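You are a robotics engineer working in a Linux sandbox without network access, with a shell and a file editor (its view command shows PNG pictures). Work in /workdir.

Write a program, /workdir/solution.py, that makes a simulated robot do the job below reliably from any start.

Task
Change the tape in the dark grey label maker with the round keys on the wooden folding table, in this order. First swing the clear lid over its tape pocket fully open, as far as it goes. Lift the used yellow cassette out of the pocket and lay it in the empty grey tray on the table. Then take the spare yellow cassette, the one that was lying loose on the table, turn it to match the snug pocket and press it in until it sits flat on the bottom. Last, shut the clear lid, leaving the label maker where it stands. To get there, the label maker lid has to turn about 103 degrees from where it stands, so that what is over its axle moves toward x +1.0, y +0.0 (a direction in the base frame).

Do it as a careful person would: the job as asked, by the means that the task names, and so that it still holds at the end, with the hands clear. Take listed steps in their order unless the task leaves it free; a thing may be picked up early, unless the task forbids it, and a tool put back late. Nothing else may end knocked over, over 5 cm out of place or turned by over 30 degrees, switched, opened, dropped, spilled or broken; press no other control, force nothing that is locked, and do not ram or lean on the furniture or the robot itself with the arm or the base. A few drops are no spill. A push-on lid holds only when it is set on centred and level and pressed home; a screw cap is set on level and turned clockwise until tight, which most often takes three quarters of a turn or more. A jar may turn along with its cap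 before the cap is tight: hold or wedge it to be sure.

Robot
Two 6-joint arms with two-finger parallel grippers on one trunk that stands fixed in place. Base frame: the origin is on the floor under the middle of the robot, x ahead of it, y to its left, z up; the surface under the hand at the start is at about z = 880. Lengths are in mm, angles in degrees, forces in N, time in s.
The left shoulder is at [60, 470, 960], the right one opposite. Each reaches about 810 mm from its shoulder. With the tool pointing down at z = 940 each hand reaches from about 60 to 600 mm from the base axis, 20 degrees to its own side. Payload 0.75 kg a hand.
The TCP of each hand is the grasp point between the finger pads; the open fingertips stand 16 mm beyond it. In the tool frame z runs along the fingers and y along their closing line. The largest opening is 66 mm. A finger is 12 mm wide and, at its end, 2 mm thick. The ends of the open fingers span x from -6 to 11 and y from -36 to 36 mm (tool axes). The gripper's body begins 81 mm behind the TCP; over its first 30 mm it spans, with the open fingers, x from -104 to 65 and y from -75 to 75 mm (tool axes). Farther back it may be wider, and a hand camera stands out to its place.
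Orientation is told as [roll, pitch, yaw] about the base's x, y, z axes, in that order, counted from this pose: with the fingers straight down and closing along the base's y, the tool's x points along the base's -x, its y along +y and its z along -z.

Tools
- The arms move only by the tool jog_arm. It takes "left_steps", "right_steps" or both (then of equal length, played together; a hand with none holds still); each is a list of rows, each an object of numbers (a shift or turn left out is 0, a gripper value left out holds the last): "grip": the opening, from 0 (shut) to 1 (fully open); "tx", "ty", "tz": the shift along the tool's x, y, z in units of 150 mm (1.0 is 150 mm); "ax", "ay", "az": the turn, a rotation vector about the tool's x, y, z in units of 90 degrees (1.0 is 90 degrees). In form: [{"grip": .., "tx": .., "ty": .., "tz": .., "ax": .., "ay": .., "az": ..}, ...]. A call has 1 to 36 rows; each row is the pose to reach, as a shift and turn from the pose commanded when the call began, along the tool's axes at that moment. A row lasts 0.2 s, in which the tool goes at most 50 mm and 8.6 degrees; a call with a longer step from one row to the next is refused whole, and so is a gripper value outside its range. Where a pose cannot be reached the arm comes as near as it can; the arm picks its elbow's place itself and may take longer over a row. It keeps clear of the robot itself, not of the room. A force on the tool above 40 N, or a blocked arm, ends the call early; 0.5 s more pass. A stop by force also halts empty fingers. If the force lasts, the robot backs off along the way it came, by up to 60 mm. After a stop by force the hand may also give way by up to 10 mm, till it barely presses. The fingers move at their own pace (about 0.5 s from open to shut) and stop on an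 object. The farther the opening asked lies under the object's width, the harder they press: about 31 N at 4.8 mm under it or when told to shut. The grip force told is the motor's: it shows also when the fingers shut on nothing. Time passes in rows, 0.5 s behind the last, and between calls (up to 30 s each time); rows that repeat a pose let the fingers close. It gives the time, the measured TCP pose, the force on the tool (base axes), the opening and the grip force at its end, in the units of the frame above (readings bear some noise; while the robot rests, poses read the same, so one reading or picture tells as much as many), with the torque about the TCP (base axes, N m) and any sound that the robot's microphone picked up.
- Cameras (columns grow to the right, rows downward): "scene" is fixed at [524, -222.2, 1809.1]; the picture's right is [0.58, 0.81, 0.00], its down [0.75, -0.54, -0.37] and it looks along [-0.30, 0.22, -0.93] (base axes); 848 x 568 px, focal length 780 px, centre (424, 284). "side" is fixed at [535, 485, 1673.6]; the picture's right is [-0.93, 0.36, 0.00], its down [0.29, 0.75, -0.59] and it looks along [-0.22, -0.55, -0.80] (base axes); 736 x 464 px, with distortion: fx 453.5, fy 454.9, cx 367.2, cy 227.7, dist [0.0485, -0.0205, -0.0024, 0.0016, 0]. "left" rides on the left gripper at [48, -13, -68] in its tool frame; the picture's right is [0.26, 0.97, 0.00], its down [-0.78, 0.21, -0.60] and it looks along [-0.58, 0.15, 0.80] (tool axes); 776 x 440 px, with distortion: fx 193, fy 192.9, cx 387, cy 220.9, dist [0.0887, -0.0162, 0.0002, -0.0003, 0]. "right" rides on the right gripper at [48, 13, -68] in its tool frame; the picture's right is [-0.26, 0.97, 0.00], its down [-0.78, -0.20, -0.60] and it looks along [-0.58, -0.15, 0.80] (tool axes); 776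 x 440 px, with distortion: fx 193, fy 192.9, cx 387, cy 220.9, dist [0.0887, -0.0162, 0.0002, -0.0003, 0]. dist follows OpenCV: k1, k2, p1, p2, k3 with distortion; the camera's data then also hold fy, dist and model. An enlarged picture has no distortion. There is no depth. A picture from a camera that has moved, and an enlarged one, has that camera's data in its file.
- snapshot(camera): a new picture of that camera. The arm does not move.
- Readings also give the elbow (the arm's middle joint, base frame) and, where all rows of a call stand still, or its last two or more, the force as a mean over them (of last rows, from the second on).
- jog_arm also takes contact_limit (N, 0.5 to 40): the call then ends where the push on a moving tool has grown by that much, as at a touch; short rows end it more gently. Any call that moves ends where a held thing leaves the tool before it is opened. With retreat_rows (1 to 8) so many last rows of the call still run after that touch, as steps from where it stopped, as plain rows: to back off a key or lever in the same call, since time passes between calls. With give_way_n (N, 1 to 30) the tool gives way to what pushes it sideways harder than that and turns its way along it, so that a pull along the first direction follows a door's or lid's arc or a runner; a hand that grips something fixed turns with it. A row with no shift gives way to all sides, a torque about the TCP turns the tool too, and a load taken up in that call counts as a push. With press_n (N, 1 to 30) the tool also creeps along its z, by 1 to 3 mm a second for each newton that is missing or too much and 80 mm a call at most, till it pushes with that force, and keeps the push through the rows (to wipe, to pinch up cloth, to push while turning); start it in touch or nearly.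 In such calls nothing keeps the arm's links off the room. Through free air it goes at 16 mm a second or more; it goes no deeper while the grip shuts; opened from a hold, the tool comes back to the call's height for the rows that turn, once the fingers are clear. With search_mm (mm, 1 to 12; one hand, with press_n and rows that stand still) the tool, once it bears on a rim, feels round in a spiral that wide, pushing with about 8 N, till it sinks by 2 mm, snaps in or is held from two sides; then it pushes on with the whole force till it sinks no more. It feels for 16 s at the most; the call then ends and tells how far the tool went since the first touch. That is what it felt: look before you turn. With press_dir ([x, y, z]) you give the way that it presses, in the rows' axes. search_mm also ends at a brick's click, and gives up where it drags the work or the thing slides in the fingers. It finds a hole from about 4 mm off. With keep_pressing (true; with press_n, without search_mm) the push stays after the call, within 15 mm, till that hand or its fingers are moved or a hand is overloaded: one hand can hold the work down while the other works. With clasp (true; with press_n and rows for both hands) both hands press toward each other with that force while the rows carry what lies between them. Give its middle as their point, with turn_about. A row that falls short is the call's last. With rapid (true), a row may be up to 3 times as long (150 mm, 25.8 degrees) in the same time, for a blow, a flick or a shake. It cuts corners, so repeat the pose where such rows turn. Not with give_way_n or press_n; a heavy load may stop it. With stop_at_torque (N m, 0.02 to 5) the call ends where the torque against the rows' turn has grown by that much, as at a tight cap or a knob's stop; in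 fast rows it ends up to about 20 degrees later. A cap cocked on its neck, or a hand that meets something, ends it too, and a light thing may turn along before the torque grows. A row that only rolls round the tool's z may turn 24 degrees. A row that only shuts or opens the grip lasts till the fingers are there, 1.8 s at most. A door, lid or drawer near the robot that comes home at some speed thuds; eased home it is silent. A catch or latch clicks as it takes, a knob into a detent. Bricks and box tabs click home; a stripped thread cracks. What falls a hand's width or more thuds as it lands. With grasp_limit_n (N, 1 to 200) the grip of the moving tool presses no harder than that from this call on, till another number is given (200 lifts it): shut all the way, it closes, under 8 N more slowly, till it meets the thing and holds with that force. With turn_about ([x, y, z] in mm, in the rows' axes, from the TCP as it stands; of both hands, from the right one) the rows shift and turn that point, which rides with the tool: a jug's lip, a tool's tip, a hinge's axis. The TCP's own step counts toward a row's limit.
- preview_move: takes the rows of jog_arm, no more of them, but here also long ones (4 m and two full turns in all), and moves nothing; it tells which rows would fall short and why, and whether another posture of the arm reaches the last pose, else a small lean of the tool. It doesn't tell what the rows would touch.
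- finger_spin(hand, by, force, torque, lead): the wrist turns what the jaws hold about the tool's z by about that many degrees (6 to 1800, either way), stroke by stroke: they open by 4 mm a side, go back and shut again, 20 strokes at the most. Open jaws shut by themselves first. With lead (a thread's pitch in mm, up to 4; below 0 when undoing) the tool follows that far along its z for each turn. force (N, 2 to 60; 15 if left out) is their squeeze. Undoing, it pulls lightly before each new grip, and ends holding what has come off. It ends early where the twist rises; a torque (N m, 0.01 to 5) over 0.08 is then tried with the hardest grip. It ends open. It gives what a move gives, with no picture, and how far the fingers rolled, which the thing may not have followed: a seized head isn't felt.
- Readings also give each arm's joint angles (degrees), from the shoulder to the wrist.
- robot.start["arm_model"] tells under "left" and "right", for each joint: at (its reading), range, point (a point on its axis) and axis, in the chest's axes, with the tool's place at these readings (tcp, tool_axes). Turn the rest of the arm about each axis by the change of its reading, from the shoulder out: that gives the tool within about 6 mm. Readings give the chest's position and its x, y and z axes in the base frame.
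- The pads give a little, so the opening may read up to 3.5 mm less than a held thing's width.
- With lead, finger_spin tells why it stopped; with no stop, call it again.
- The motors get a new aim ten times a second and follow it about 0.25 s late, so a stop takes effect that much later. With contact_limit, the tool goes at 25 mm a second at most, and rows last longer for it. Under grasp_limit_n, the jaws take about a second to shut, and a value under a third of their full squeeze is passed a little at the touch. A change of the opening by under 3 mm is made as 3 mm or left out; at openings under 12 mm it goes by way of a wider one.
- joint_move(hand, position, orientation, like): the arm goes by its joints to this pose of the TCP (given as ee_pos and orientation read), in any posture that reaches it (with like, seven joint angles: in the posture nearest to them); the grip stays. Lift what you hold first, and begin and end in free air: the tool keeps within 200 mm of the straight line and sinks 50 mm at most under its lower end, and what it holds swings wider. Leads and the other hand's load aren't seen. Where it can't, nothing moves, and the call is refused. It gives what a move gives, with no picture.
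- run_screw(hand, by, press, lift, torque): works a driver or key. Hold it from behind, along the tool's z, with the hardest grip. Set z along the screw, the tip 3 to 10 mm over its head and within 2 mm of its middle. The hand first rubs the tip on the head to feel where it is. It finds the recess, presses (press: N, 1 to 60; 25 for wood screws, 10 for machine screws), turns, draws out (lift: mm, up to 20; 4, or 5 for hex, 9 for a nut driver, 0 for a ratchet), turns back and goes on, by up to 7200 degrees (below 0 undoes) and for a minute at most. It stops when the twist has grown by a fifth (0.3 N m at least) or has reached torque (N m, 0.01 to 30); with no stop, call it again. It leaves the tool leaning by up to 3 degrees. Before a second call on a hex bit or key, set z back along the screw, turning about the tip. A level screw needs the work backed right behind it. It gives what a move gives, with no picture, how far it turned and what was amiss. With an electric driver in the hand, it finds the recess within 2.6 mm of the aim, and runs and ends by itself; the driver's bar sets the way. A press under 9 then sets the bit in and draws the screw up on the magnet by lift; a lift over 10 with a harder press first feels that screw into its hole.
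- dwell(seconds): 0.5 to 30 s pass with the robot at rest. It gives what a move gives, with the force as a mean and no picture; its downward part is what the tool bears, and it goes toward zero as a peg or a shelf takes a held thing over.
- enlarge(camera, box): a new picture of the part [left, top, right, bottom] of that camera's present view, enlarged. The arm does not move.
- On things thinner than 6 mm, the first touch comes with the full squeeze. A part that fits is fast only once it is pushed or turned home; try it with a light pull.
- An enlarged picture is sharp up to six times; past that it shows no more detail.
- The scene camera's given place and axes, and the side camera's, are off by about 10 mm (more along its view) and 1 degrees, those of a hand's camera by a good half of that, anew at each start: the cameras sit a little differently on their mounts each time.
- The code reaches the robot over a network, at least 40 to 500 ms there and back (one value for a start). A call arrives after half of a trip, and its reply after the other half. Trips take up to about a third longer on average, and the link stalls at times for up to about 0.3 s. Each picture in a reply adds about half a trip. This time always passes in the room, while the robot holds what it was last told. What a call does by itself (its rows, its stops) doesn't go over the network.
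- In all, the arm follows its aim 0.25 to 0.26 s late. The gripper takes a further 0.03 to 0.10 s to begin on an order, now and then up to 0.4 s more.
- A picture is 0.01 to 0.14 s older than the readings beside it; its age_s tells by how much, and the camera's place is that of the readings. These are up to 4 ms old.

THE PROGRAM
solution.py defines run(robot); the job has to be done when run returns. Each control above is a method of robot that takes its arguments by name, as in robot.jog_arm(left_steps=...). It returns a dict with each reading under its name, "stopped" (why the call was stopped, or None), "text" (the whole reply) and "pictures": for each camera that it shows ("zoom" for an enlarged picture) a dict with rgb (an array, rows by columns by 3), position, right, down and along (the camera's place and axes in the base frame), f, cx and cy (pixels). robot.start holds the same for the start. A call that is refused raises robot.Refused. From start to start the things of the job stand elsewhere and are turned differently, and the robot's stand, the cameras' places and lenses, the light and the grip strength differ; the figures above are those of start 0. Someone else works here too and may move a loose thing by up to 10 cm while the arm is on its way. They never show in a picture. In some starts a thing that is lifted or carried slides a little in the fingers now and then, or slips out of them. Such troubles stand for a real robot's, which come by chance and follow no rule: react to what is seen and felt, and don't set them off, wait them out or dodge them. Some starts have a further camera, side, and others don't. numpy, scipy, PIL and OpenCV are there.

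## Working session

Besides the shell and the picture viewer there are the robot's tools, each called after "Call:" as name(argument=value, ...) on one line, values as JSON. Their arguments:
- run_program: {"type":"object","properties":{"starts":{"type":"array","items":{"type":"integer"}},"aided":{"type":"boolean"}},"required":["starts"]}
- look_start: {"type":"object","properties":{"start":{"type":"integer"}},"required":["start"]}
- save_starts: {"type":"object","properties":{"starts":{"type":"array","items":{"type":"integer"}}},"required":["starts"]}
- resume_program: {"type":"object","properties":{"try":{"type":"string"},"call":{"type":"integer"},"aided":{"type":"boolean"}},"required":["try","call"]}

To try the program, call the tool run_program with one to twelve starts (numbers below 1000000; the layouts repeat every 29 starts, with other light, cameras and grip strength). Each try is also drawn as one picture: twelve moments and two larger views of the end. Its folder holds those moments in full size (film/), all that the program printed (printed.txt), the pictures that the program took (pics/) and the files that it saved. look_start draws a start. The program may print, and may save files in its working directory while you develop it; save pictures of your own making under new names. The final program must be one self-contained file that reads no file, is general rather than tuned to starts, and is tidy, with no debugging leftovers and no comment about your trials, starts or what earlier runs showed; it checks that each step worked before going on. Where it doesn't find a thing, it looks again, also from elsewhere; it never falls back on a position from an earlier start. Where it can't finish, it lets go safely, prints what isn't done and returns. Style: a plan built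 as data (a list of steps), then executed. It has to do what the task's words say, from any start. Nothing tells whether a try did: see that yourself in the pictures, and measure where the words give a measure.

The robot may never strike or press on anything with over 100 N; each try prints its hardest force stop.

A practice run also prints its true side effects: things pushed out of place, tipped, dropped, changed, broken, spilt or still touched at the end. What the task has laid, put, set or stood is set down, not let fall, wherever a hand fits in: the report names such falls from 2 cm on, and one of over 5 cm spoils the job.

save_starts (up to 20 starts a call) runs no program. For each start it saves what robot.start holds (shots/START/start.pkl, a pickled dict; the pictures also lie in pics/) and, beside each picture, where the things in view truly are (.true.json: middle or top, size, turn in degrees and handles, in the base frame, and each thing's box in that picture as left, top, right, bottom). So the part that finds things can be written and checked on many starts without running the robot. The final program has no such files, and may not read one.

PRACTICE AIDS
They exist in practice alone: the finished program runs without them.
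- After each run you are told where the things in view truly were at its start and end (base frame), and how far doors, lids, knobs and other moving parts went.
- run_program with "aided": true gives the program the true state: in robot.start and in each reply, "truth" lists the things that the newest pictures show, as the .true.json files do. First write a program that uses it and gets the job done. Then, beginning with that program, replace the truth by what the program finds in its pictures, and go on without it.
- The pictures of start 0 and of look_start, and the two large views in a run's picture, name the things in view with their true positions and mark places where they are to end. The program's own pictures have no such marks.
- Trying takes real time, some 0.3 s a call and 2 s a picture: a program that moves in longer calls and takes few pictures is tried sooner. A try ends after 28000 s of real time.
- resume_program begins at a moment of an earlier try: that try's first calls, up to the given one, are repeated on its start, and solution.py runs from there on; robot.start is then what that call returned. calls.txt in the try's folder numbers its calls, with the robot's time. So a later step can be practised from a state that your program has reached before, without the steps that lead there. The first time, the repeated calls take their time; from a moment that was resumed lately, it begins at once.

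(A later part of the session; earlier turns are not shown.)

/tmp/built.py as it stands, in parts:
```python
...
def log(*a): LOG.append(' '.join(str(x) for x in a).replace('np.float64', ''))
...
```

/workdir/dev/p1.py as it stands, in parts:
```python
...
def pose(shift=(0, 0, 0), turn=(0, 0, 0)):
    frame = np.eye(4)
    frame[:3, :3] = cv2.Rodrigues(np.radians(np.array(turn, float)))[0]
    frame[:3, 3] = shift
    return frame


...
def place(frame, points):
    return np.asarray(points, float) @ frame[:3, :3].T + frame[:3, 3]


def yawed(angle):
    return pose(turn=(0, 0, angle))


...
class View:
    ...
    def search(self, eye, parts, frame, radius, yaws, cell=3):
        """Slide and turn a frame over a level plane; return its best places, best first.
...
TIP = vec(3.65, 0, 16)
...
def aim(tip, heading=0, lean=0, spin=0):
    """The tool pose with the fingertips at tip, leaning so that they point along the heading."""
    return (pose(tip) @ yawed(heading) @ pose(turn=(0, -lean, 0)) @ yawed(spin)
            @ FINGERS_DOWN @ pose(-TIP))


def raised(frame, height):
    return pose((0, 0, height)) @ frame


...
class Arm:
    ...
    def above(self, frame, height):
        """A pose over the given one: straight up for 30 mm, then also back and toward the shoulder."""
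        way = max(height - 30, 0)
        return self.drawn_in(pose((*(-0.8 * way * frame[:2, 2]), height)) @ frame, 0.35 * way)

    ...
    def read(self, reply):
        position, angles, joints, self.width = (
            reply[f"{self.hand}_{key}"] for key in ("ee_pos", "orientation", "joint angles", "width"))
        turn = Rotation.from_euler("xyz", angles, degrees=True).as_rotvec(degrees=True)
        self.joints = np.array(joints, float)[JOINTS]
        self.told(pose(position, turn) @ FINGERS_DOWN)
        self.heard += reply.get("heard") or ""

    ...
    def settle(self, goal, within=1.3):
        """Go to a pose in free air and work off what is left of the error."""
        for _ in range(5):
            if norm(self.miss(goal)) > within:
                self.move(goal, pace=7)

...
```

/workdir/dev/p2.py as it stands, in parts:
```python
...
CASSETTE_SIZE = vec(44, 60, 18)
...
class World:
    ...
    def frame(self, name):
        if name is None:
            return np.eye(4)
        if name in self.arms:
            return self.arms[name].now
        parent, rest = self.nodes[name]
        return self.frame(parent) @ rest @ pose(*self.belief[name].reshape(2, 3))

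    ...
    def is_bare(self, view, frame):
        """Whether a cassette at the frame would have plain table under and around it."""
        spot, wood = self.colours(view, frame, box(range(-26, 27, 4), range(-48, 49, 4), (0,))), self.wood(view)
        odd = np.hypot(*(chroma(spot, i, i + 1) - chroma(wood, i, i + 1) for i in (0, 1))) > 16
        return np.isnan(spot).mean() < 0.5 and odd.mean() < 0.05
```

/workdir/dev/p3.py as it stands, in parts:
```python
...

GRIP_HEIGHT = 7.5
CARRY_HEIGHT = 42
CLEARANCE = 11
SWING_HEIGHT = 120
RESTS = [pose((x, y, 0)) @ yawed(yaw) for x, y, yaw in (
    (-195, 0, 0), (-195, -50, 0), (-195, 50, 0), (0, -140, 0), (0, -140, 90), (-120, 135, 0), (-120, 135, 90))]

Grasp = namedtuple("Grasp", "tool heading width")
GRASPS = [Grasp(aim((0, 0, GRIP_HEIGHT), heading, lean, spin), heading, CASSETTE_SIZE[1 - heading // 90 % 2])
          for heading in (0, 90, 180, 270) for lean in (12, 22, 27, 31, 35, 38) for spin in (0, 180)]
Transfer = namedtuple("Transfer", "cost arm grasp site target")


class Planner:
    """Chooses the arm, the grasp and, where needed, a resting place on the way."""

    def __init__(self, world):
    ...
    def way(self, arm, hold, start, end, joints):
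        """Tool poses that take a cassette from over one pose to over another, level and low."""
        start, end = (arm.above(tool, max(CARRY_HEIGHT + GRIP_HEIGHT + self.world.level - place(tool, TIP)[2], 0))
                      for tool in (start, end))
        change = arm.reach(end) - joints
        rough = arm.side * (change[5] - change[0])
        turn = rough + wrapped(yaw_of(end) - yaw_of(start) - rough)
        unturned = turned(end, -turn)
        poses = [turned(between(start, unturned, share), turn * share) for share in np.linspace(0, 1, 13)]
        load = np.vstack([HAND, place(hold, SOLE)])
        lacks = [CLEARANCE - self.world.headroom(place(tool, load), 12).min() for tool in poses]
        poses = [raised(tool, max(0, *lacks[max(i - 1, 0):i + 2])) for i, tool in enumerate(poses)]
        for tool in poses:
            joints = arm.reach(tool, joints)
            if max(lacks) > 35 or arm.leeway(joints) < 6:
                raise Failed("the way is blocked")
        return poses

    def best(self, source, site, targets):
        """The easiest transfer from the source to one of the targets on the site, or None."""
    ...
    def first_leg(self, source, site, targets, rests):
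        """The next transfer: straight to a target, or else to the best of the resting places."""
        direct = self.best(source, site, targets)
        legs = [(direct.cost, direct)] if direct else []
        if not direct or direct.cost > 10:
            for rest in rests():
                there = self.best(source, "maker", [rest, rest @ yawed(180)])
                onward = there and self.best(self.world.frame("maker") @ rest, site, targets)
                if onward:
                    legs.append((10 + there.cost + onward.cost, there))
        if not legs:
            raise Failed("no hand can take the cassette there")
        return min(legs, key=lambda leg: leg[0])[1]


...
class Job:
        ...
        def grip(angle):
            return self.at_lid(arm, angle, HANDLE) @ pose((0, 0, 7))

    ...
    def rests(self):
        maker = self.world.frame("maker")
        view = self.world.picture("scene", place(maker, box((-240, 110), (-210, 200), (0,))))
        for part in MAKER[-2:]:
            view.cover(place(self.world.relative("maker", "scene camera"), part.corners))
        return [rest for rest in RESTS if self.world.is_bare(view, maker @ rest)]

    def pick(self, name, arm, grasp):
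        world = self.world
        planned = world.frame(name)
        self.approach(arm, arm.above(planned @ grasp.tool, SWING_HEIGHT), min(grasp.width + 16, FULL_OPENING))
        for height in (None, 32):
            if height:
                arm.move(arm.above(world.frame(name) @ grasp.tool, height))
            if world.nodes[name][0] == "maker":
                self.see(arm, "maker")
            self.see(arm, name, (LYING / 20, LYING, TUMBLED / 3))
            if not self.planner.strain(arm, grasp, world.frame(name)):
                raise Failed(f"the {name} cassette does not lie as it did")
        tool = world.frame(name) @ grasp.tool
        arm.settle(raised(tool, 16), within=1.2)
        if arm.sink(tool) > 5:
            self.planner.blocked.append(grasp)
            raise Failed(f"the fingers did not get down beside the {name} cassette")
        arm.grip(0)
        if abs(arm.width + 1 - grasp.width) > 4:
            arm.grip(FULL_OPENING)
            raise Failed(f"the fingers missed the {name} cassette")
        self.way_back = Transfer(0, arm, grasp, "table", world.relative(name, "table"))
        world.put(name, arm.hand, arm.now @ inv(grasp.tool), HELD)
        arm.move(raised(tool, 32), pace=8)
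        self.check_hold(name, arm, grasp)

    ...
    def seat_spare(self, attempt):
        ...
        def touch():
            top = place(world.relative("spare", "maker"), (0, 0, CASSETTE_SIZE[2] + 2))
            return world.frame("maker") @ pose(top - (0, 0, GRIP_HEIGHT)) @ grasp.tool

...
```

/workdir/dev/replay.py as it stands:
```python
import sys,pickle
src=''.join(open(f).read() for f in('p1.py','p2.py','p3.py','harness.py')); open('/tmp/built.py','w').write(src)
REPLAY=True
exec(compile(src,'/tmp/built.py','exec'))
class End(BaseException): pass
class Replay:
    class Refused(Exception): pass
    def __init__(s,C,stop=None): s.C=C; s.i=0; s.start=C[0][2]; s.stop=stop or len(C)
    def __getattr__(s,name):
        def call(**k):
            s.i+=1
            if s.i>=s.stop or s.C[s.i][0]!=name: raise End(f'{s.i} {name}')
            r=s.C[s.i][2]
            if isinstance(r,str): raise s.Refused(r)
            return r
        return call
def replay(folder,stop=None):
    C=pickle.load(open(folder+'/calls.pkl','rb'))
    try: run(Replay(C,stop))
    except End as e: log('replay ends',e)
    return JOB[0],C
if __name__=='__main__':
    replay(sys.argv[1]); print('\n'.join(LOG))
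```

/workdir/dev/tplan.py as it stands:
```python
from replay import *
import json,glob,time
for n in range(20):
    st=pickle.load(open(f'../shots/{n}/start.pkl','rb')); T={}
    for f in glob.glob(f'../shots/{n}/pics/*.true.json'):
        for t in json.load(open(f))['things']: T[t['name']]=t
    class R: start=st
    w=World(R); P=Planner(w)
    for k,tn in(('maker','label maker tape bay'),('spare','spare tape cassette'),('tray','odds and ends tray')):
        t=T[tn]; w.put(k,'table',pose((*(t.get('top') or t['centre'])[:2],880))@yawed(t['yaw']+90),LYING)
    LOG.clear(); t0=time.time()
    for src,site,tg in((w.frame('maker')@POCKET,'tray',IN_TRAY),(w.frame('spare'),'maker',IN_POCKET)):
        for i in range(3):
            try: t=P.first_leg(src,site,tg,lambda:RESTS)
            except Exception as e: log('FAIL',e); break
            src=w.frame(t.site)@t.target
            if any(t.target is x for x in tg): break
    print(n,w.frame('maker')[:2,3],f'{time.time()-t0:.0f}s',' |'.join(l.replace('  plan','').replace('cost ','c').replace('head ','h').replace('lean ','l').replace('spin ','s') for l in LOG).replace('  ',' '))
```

```bash
cd /workdir/dev; python - <<'EOF' 2>&1 | head -30
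import glob,re,numpy as np
for f in sorted(glob.glob('../runs/01[2-7]_*/log.txt')):
    last=None; out=[]
    for l in open(f):
        if 'plan' in l: last=None
        m=re.search(r'hold \[(.*?)\] \[(.*?)\]',l)
        if m and ' OK ' in l:
            h=np.array((m.group(1)+' '+m.group(2)).split(),float)
            if abs(h[:3]).max()>3.5 or abs(h[3:]).max()>4 or last is not None and (abs(h-last)[:3].max()>2 or abs(h-last)[3:].max()>3): out.append(l.split()[0]+str(h))
            last=h
    if out: print(f[8:20],*out[:3])
EOF
```

```text
013_start1/l 78[ 0.6 -0.1  5.6  0.  -3.  -0.1] 80[ 0.3 -0.1  5.8 -0.1 -2.5 -0.2]
014_start18/ 139[ 0.  -0.3  6.   1.3 -0.2 -0.2] 141[ 0.  -0.2  6.   1.7 -0.1 -0.2]
014_start3/l 78[ 0.2 -0.1 10.3  0.1 -6.7 -0.1] 80[-0.  -0.2 10.3  0.  -6.4 -0.1]
014_start6/l 116[ 0.2  0.1  4.7 -0.1 -1.4  0. ] 118[ 0.1  0.1  4.7 -0.1 -1.4 -0. ] 193[ 0.4  0.   7.1 -0.1 -6.8 -0. ]
015_start29/ 85[-1.3 -0.1 -2.  -0.7  0.9 -1.2]
015_start38/ 133[-1.5 -0.2 -0.2 -0.7  3.7  0.3]
016_start4/l 120[ 1.  -0.   5.   0.3 -0.2  0.2] 144[ 2.2 -0.1  2.3 -0.1 -1.5 -0.2]
016_start5/l 108[-0.  -1.1  0.1 -0.1  0.  -0.1] 129[ 0.2  0.   4.1 -0.1  1.8  0. ]
017_start11/ 102[ 0.8  0.1 -2.1 -0.8 -6.5 -0.4] 105[ 1.4  0.1 -2.5 -1.3 -6.9 -1.4] 107[ 1.5  0.1 -2.3 -1.1 -7.2 -1.7]
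017_start12/ 83[ 0.6  0.  11.1  0.2 -2.3 -0.2] 89[ 0.4  0.1 11.2  0.1 -2.3 -0.3] 114[-0.1  0.2 -4.7  0.6 -1.1 -0.5]
017_start8/l 135[ 1.5 -0.  13.   0.6 -4.1  0.3] 138[ 1.5 -0.1 13.   0.6 -4.   0.2] 163[ 2.4  0.   5.2  0.2 -1.  -0. ]
```

```bash
cd /workdir/dev && p(){ awk -v a=$2 -v b=$3 '$1+0>=a && $1+0<=b' ../runs/$1/log.txt | sed 's/F\[[^]]*\]//; s/| lid [0-9]* bay [^U]*//' | cut -c1-140; echo; }; p 014_start3 73 83; p 017_start12 77 93; p 017_start8 129 141
```

```text
73 grip l [ 0.2  0.1 24.7]  w58.8   U[460,50,905] -90 t0 S[352,239,889] -5 t0
74 move l [-0.4  0.5 57.7] e[-0.3  0.2  2.2] w58.8   U[459,50,938] -90 t0 S[352,239,889] -5 t0
75   obs left used OK 0.89 [458.2  52.5 927.4] 1.3 t1.5 hold [ 0.7 -0.1  2. ] [ 0.1 -1.2 -0.5]
76 move l [-197.2  -46.    64.6] e[-0.5 -1.4 -1. ] w58.8   U[263,5,936] -91 t5 S[352,239,889] -5 t0
77   obs left maker OK 0.82 [459.2  52.4 878.9] 0.9 t0.0 
78   obs left used OK 0.98 [262.8   4.3 924.9] 0.3 t5.5 hold [ 0.2 -0.1 10.3] [ 0.1 -6.7 -0.1]
79 move l [-195.6  -51.1   47.2] e[ 0.2 -1.   1.4] w58.8   U[265,-1,919] -90 t0 S[352,239,889] -5 t0
80   obs left used OK 1.00 [265.5  -1.6 908.3] 0.6 t0.2 hold [-0.  -0.2 10.3] [ 0.  -6.4 -0.1]
81 move l [-195.9  -51.    16.9] e[ 0.  -0.9  1.6] w58.8   U[265,0,889] -90 t0 S[352,239,889] -5 t0
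82 grip l [-196.4  -50.7   15.8]  w66.0   
83 move l [-196.5  -50.4   47.8] e[-0.6 -0.3  0. ] w66.0   

77   obs left used OK 0.84 [455.1  44.6 928.6] -0.8 t1.5 hold [ 1.3 -0.   0. ] [-0.1 -1.3 -0.3]
80 !! move Failed('injected drop')
81 grip l [-102.5  -20.8   65. ]  w59.0   U[357,30,935] -91 t0 S[365,206,889] 27 t0
82 move l [ 1.9 -1.4 89.6] e[ 1.  -1.4 26.2] w59.0   U[462,47,960] -92 t3 S[365,206,889] 27 t0
83   obs left used OK 0.84 [459.7  42.2 952.8] -1.4 t2.9 hold [ 0.6  0.  11.1] [ 0.2 -2.3 -0.2]
84 move l [ 1.  -1.4 71.1] e[ 1.1 -1.5  8.5] w59.0   U[462,47,942] -92 t2 S[365,206,889] 27 t0
85 move l [ 0.4 -0.5 70.3] e[ 0.6 -0.5  7.8] w59.0   U[461,48,941] -91 t2 S[365,206,889] 27 t0
86 move l [-1.4  2.5 65.5] e[-1.2  2.4  2.9] w59.0   U[459,51,936] -91 t2 S[365,206,889] 27 t0
87 move l [ 0.1 -1.2 70.2] e[ 0.2 -1.2  7.6] w59.0   U[461,48,941] -91 t3 S[365,206,889] 27 t0
88 move l [-1.2 -0.9 67.9] e[-1.1 -1.   5.4] w59.0   U[460,48,939] -91 t2 S[365,206,889] 27 t0
89   obs left used OK 0.90 [457.2  43.4 930.8] -1.1 t0.9 hold [ 0.4  0.1 11.2] [ 0.1 -2.3 -0.3]
90 move l [ 1.4 -1.4 44.2] e[ 1.7 -1.5 12. ] w59.0   U[462,47,915] -91 t3 S[365,206,889] 27 t0
91 move l [ 1.1 -1.2 38.4] e[ 1.5 -1.4 12.2] w59.0   U[462,47,909] -92 t3 S[365,206,889] 27 t0
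92 move l [ 2.2 -1.8 35.3] e[ 2.6 -1.9 15.1] w59.0   U[463,47,906] -92 t2 S[365,206,889] 27 t0
93 grip l [ 2.3 -2.3 34.3]  w66.0   U[463,47,905] -92 t0 S[365,206,889] 27 t0

129   obs left spare OK 0.49 [350.2 233.9 906.1] 61.5 t0.6 hold [ 1.6 -0.1 -2. ] [-0.  -0.   0.1]
132 !! move Failed('injected drop')
133 grip l [-28.1  53.   54.8]  w58.8   U[325,-242,893] -98 t0 S[432,103,929] 107 t0
134 move l [-108.7  182.9   49. ] e[ 1.4 -3.5  0.6] w58.8   U[325,-242,893] -98 t0 S[354,232,918] 152 t4
135   obs left spare NO 0.39 [345.3 230.6 923.2] 61.5 t0.7 hold [ 1.6 -0.1 -2. ] [-0.  -0.   0.1]
135   obs left spare OK 0.56 [345.2 229.6 908.3] 61.4 t4.6 hold [ 1.5 -0.  13. ] [ 0.6 -4.1  0.3]
136 move l [-102.4  185.1   52.3] e[ 1.6 -2.7  4.9] w58.8   U[325,-242,893] -98 t0 S[361,235,921] 152 t1
137 move l [-103.7  187.5   49.1] e[ 0.3 -0.3  1.6] w58.8   U[325,-242,893] -98 t0 S[359,238,918] 152 t0
138   obs left spare OK 0.56 [351.2 235.6 907.8] 61.9 t0.2 hold [ 1.5 -0.1 13. ] [ 0.6 -4.   0.2]
139 move l [-102.8  185.7   19.6] e[ 1.  -2.1  2.7] w58.8   U[325,-242,893] -98 t0 S[360,236,889] 152 t0
140 grip l [-102.6  186.4   17.3]  w66.0   
141 move l [-102.9  185.9   51.9] e[ 1.1 -2.   2.4] w66.0   
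```

```bash
cd /workdir/dev; python - <<'EOF'
def sub(f,a,b):
    s=open(f).read(); assert s.count(a)==1,(f,a,s.count(a)); open(f,'w').write(s.replace(a,b))
s=open('p3.py').read()
i=s.index('GRIP_HEIGHT = 7.5'); j=s.index('Transfer = namedtuple')
s=s[:i]+'''CARRY_HEIGHT = 42
CLEARANCE = 15
SWING_HEIGHT = 120
# Resting places round the label maker, each with its cost: those in front lie near the table's edge.
Rest = namedtuple("Rest", "frame cost")
RESTS = [Rest(pose((x, y, 0)) @ yawed(yaw), cost) for x, y, yaw, cost in (
    (-195, 0, 0, 4), (-195, -50, 0, 4), (-195, 50, 0, 4), (-15, -125, 0, 0), (-15, -125, -30, 0),
    (-15, -125, -60, 0), (-15, -125, 90, 0), (-120, 135, 0, 0), (-120, 135, 90, 0))]

# The more a hand leans, the farther it reaches and the less deep it can grip.
Grasp = namedtuple("Grasp", "tool heading height width")
GRASPS = [Grasp(aim((0, 0, height), heading, lean, spin), heading, height, CASSETTE_SIZE[1 - heading // 90 % 2])
          for lean, height in ((12, 3.5), (22, 4), (27, 4.5), (31, 5), (35, 6), (38, 7.5))
          for heading in (0, 90, 180, 270) for spin in (0, 180)]
'''+s[j:]
open('p3.py','w').write(s)
sub('p3.py','''        start, end = (arm.above(tool, max(CARRY_HEIGHT + GRIP_HEIGHT + self.world.level - place(tool, TIP)[2], 0))
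                      for tool in (start, end))
''','''        start, end = (arm.above(tool, max(CARRY_HEIGHT + self.world.level - (tool @ hold)[2, 3], 0))
                      for tool in (start, end))
''')
sub('p3.py','''            for rest in rests():
                there = self.best(source, "maker", [rest, rest @ yawed(180)])
                onward = there and self.best(self.world.frame("maker") @ rest, site, targets)
                if onward:
                    legs.append((10 + there.cost + onward.cost, there))
''','''            for rest, cost in rests():
                there = self.best(source, "maker", [rest, rest @ yawed(180)])
                onward = there and self.best(self.world.frame("maker") @ rest, site, targets)
                if onward:
                    legs.append((8 + cost + there.cost + onward.cost, there))
''')
sub('p3.py','world.is_bare(view, maker @ rest)','world.is_bare(view, maker @ rest.frame)')
sub('p3.py','arm.settle(raised(tool, 16), within=1.2)','arm.settle(raised(tool, CASSETTE_SIZE[2] + 6 - grasp.height), within=1.2)')
sub('p3.py','pose(top - (0, 0, GRIP_HEIGHT))','pose(top - (0, 0, grasp.height))')
EOF
grep -n GRIP_HEIGHT *.py; sed -i 's/^import json,glob,time/import json,glob,time,replay as rp/; s/    class R: start=st/    class R: start=st; calls=[]\n    rp.REC=R/; s/for n in range(20)/for n in range(int(sys.argv[1]),20,2)/' tplan.py; (python tplan.py 0 > /tmp/g0.txt 2>&1 & python tplan.py 1 > /tmp/g1.txt 2>&1; wait); cat /tmp/g0.txt /tmp/g1.txt | sort -n | sed 's/\. / /g; s/\.\]/]/g; s/  */ /g' | cut -c1-190 | head -24
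```

```text
tmargin.py:9:        g=Grasp(aim((0,0,GRIP_HEIGHT),0,lean,spin),60); tool=F@g.tool
0 [460 100] 9s left c4.1 h0 l22 s0 maker [ -15 -125 0] -60 | right c1.0 h90 l22 s0 tray [0 0 4] -30 | left c0.8 h0 l27 s0 maker [ 0 0 16] 0
1 [460 50] 7s left c0.5 h0 l27 s0 maker [-195 -50 0] 0 | right c0.7 h0 l27 s0 tray [0 0 4] 90 | left c2.7 h0 l22 s180 maker [ 0 0 16] 0
2 [460 100] 0s left c9.3 h0 l35 s0 tray [ 0 -25 4] 150 | left c1.4 h180 l12 s180 maker [ 0 0 16] 180
3 [460 50] 7s left c0.5 h0 l27 s0 maker [-195 -50 0] 0 | right c0.7 h0 l22 s180 tray [0 0 4] 0 | left c1.0 h0 l27 s0 maker [ 0 0 16] 0
4 [460 50] 8s left c0.5 h0 l27 s0 maker [-195 -50 0] 0 | right c0.7 h0 l27 s0 tray [0 0 4] 30 | left c0.9 h0 l27 s0 maker [ 0 0 16] 0
5 [460 50] 7s left c0.5 h0 l27 s0 maker [-195 -50 0] 0 | right c0.7 h0 l27 s0 tray [0 0 4] -60 | left c1.0 h0 l27 s0 maker [ 0 0 16] 0
6 [510 50] 7s left c2.1 h0 l31 s0 maker [-195 -50 0] 0 | right c0.7 h0 l27 s0 tray [0 0 4] 60 | left c4.3 h0 l31 s0 maker [ 0 0 16] 0
7 [460 0] 1s right c4.1 h0 l31 s0 tray [0 0 4] 180 | left c4.4 h180 l31 s0 maker [ 0 0 16] 180
8 [460 50] 8s left c0.5 h0 l27 s0 maker [-195 -50 0] 0 | right c0.7 h0 l27 s0 tray [0 0 4] -150 | left c0.9 h180 l27 s0 maker [ 0 0 16] 180
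9 [460 -50] 4s right c1.1 h0 l27 s0 tray [0 0 4] 120 | left c1.0 h0 l12 s0 maker [-195 50 0] 0 | right c0.5 h0 l27 s0 maker [ 0 0 16] 0
10 [510 50] 7s left c2.1 h0 l31 s0 maker [-195 -50 0] 0 | right c0.6 h0 l27 s0 tray [0 0 4] -120 | left c5.6 h180 l27 s0 maker [ 0 0 16] 180
11 [460 50] 7s left c0.5 h0 l27 s0 maker [-195 -50 0] 0 | right c0.5 h0 l27 s0 tray [0 0 4] -120 | left c1.4 h0 l22 s180 maker [ 0 0 16] 0
12 [460 50] 7s left c0.5 h0 l27 s0 maker [-195 -50 0] 0 | right c0.6 h0 l27 s0 tray [0 0 4] 120 | left c1.9 h0 l22 s180 maker [ 0 0 16] 0
13 [460 50] 7s left c0.5 h0 l27 s0 maker [-195 -50 0] 0 | right c0.6 h0 l27 s0 tray [0 0 4] -120 | left c1.0 h0 l22 s180 maker [ 0 0 16] 0
14 [460 50] 8s left c0.5 h0 l27 s0 maker [-195 -50 0] 0 | right c0.7 h0 l27 s0 tray [0 0 4] 60 | left c1.0 h180 l27 s0 maker [ 0 0 16] 180
15 [460 50] 8s left c0.5 h0 l27 s0 maker [-195 -50 0] 0 | right c0.6 h0 l27 s0 tray [0 0 4] 60 | left c1.0 h0 l27 s0 maker [ 0 0 16] 0
16 [510 0] 13s right c12.5 h0 l35 s0 tray [0 0 4] -30 | left c13.6 h180 l35 s0 maker [ 0 0 16] 180
17 [460 50] 8s left c0.5 h0 l27 s0 maker [-195 -50 0] 0 | right c0.6 h0 l27 s0 tray [0 0 4] 150 | left c0.8 h0 l27 s0 maker [ 0 0 16] 0
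18 [460 0] 1s right c4.1 h0 l31 s0 tray [0 0 4] 150 | left c6.8 h180 l31 s0 maker [ 0 0 16] 180
19 [460 50] 8s left c0.5 h0 l27 s0 maker [-195 -50 0] 0 | right c0.8 h0 l27 s0 tray [0 0 4] 150 | left c0.8 h180 l27 s0 maker [ 0 0 16] 180
```

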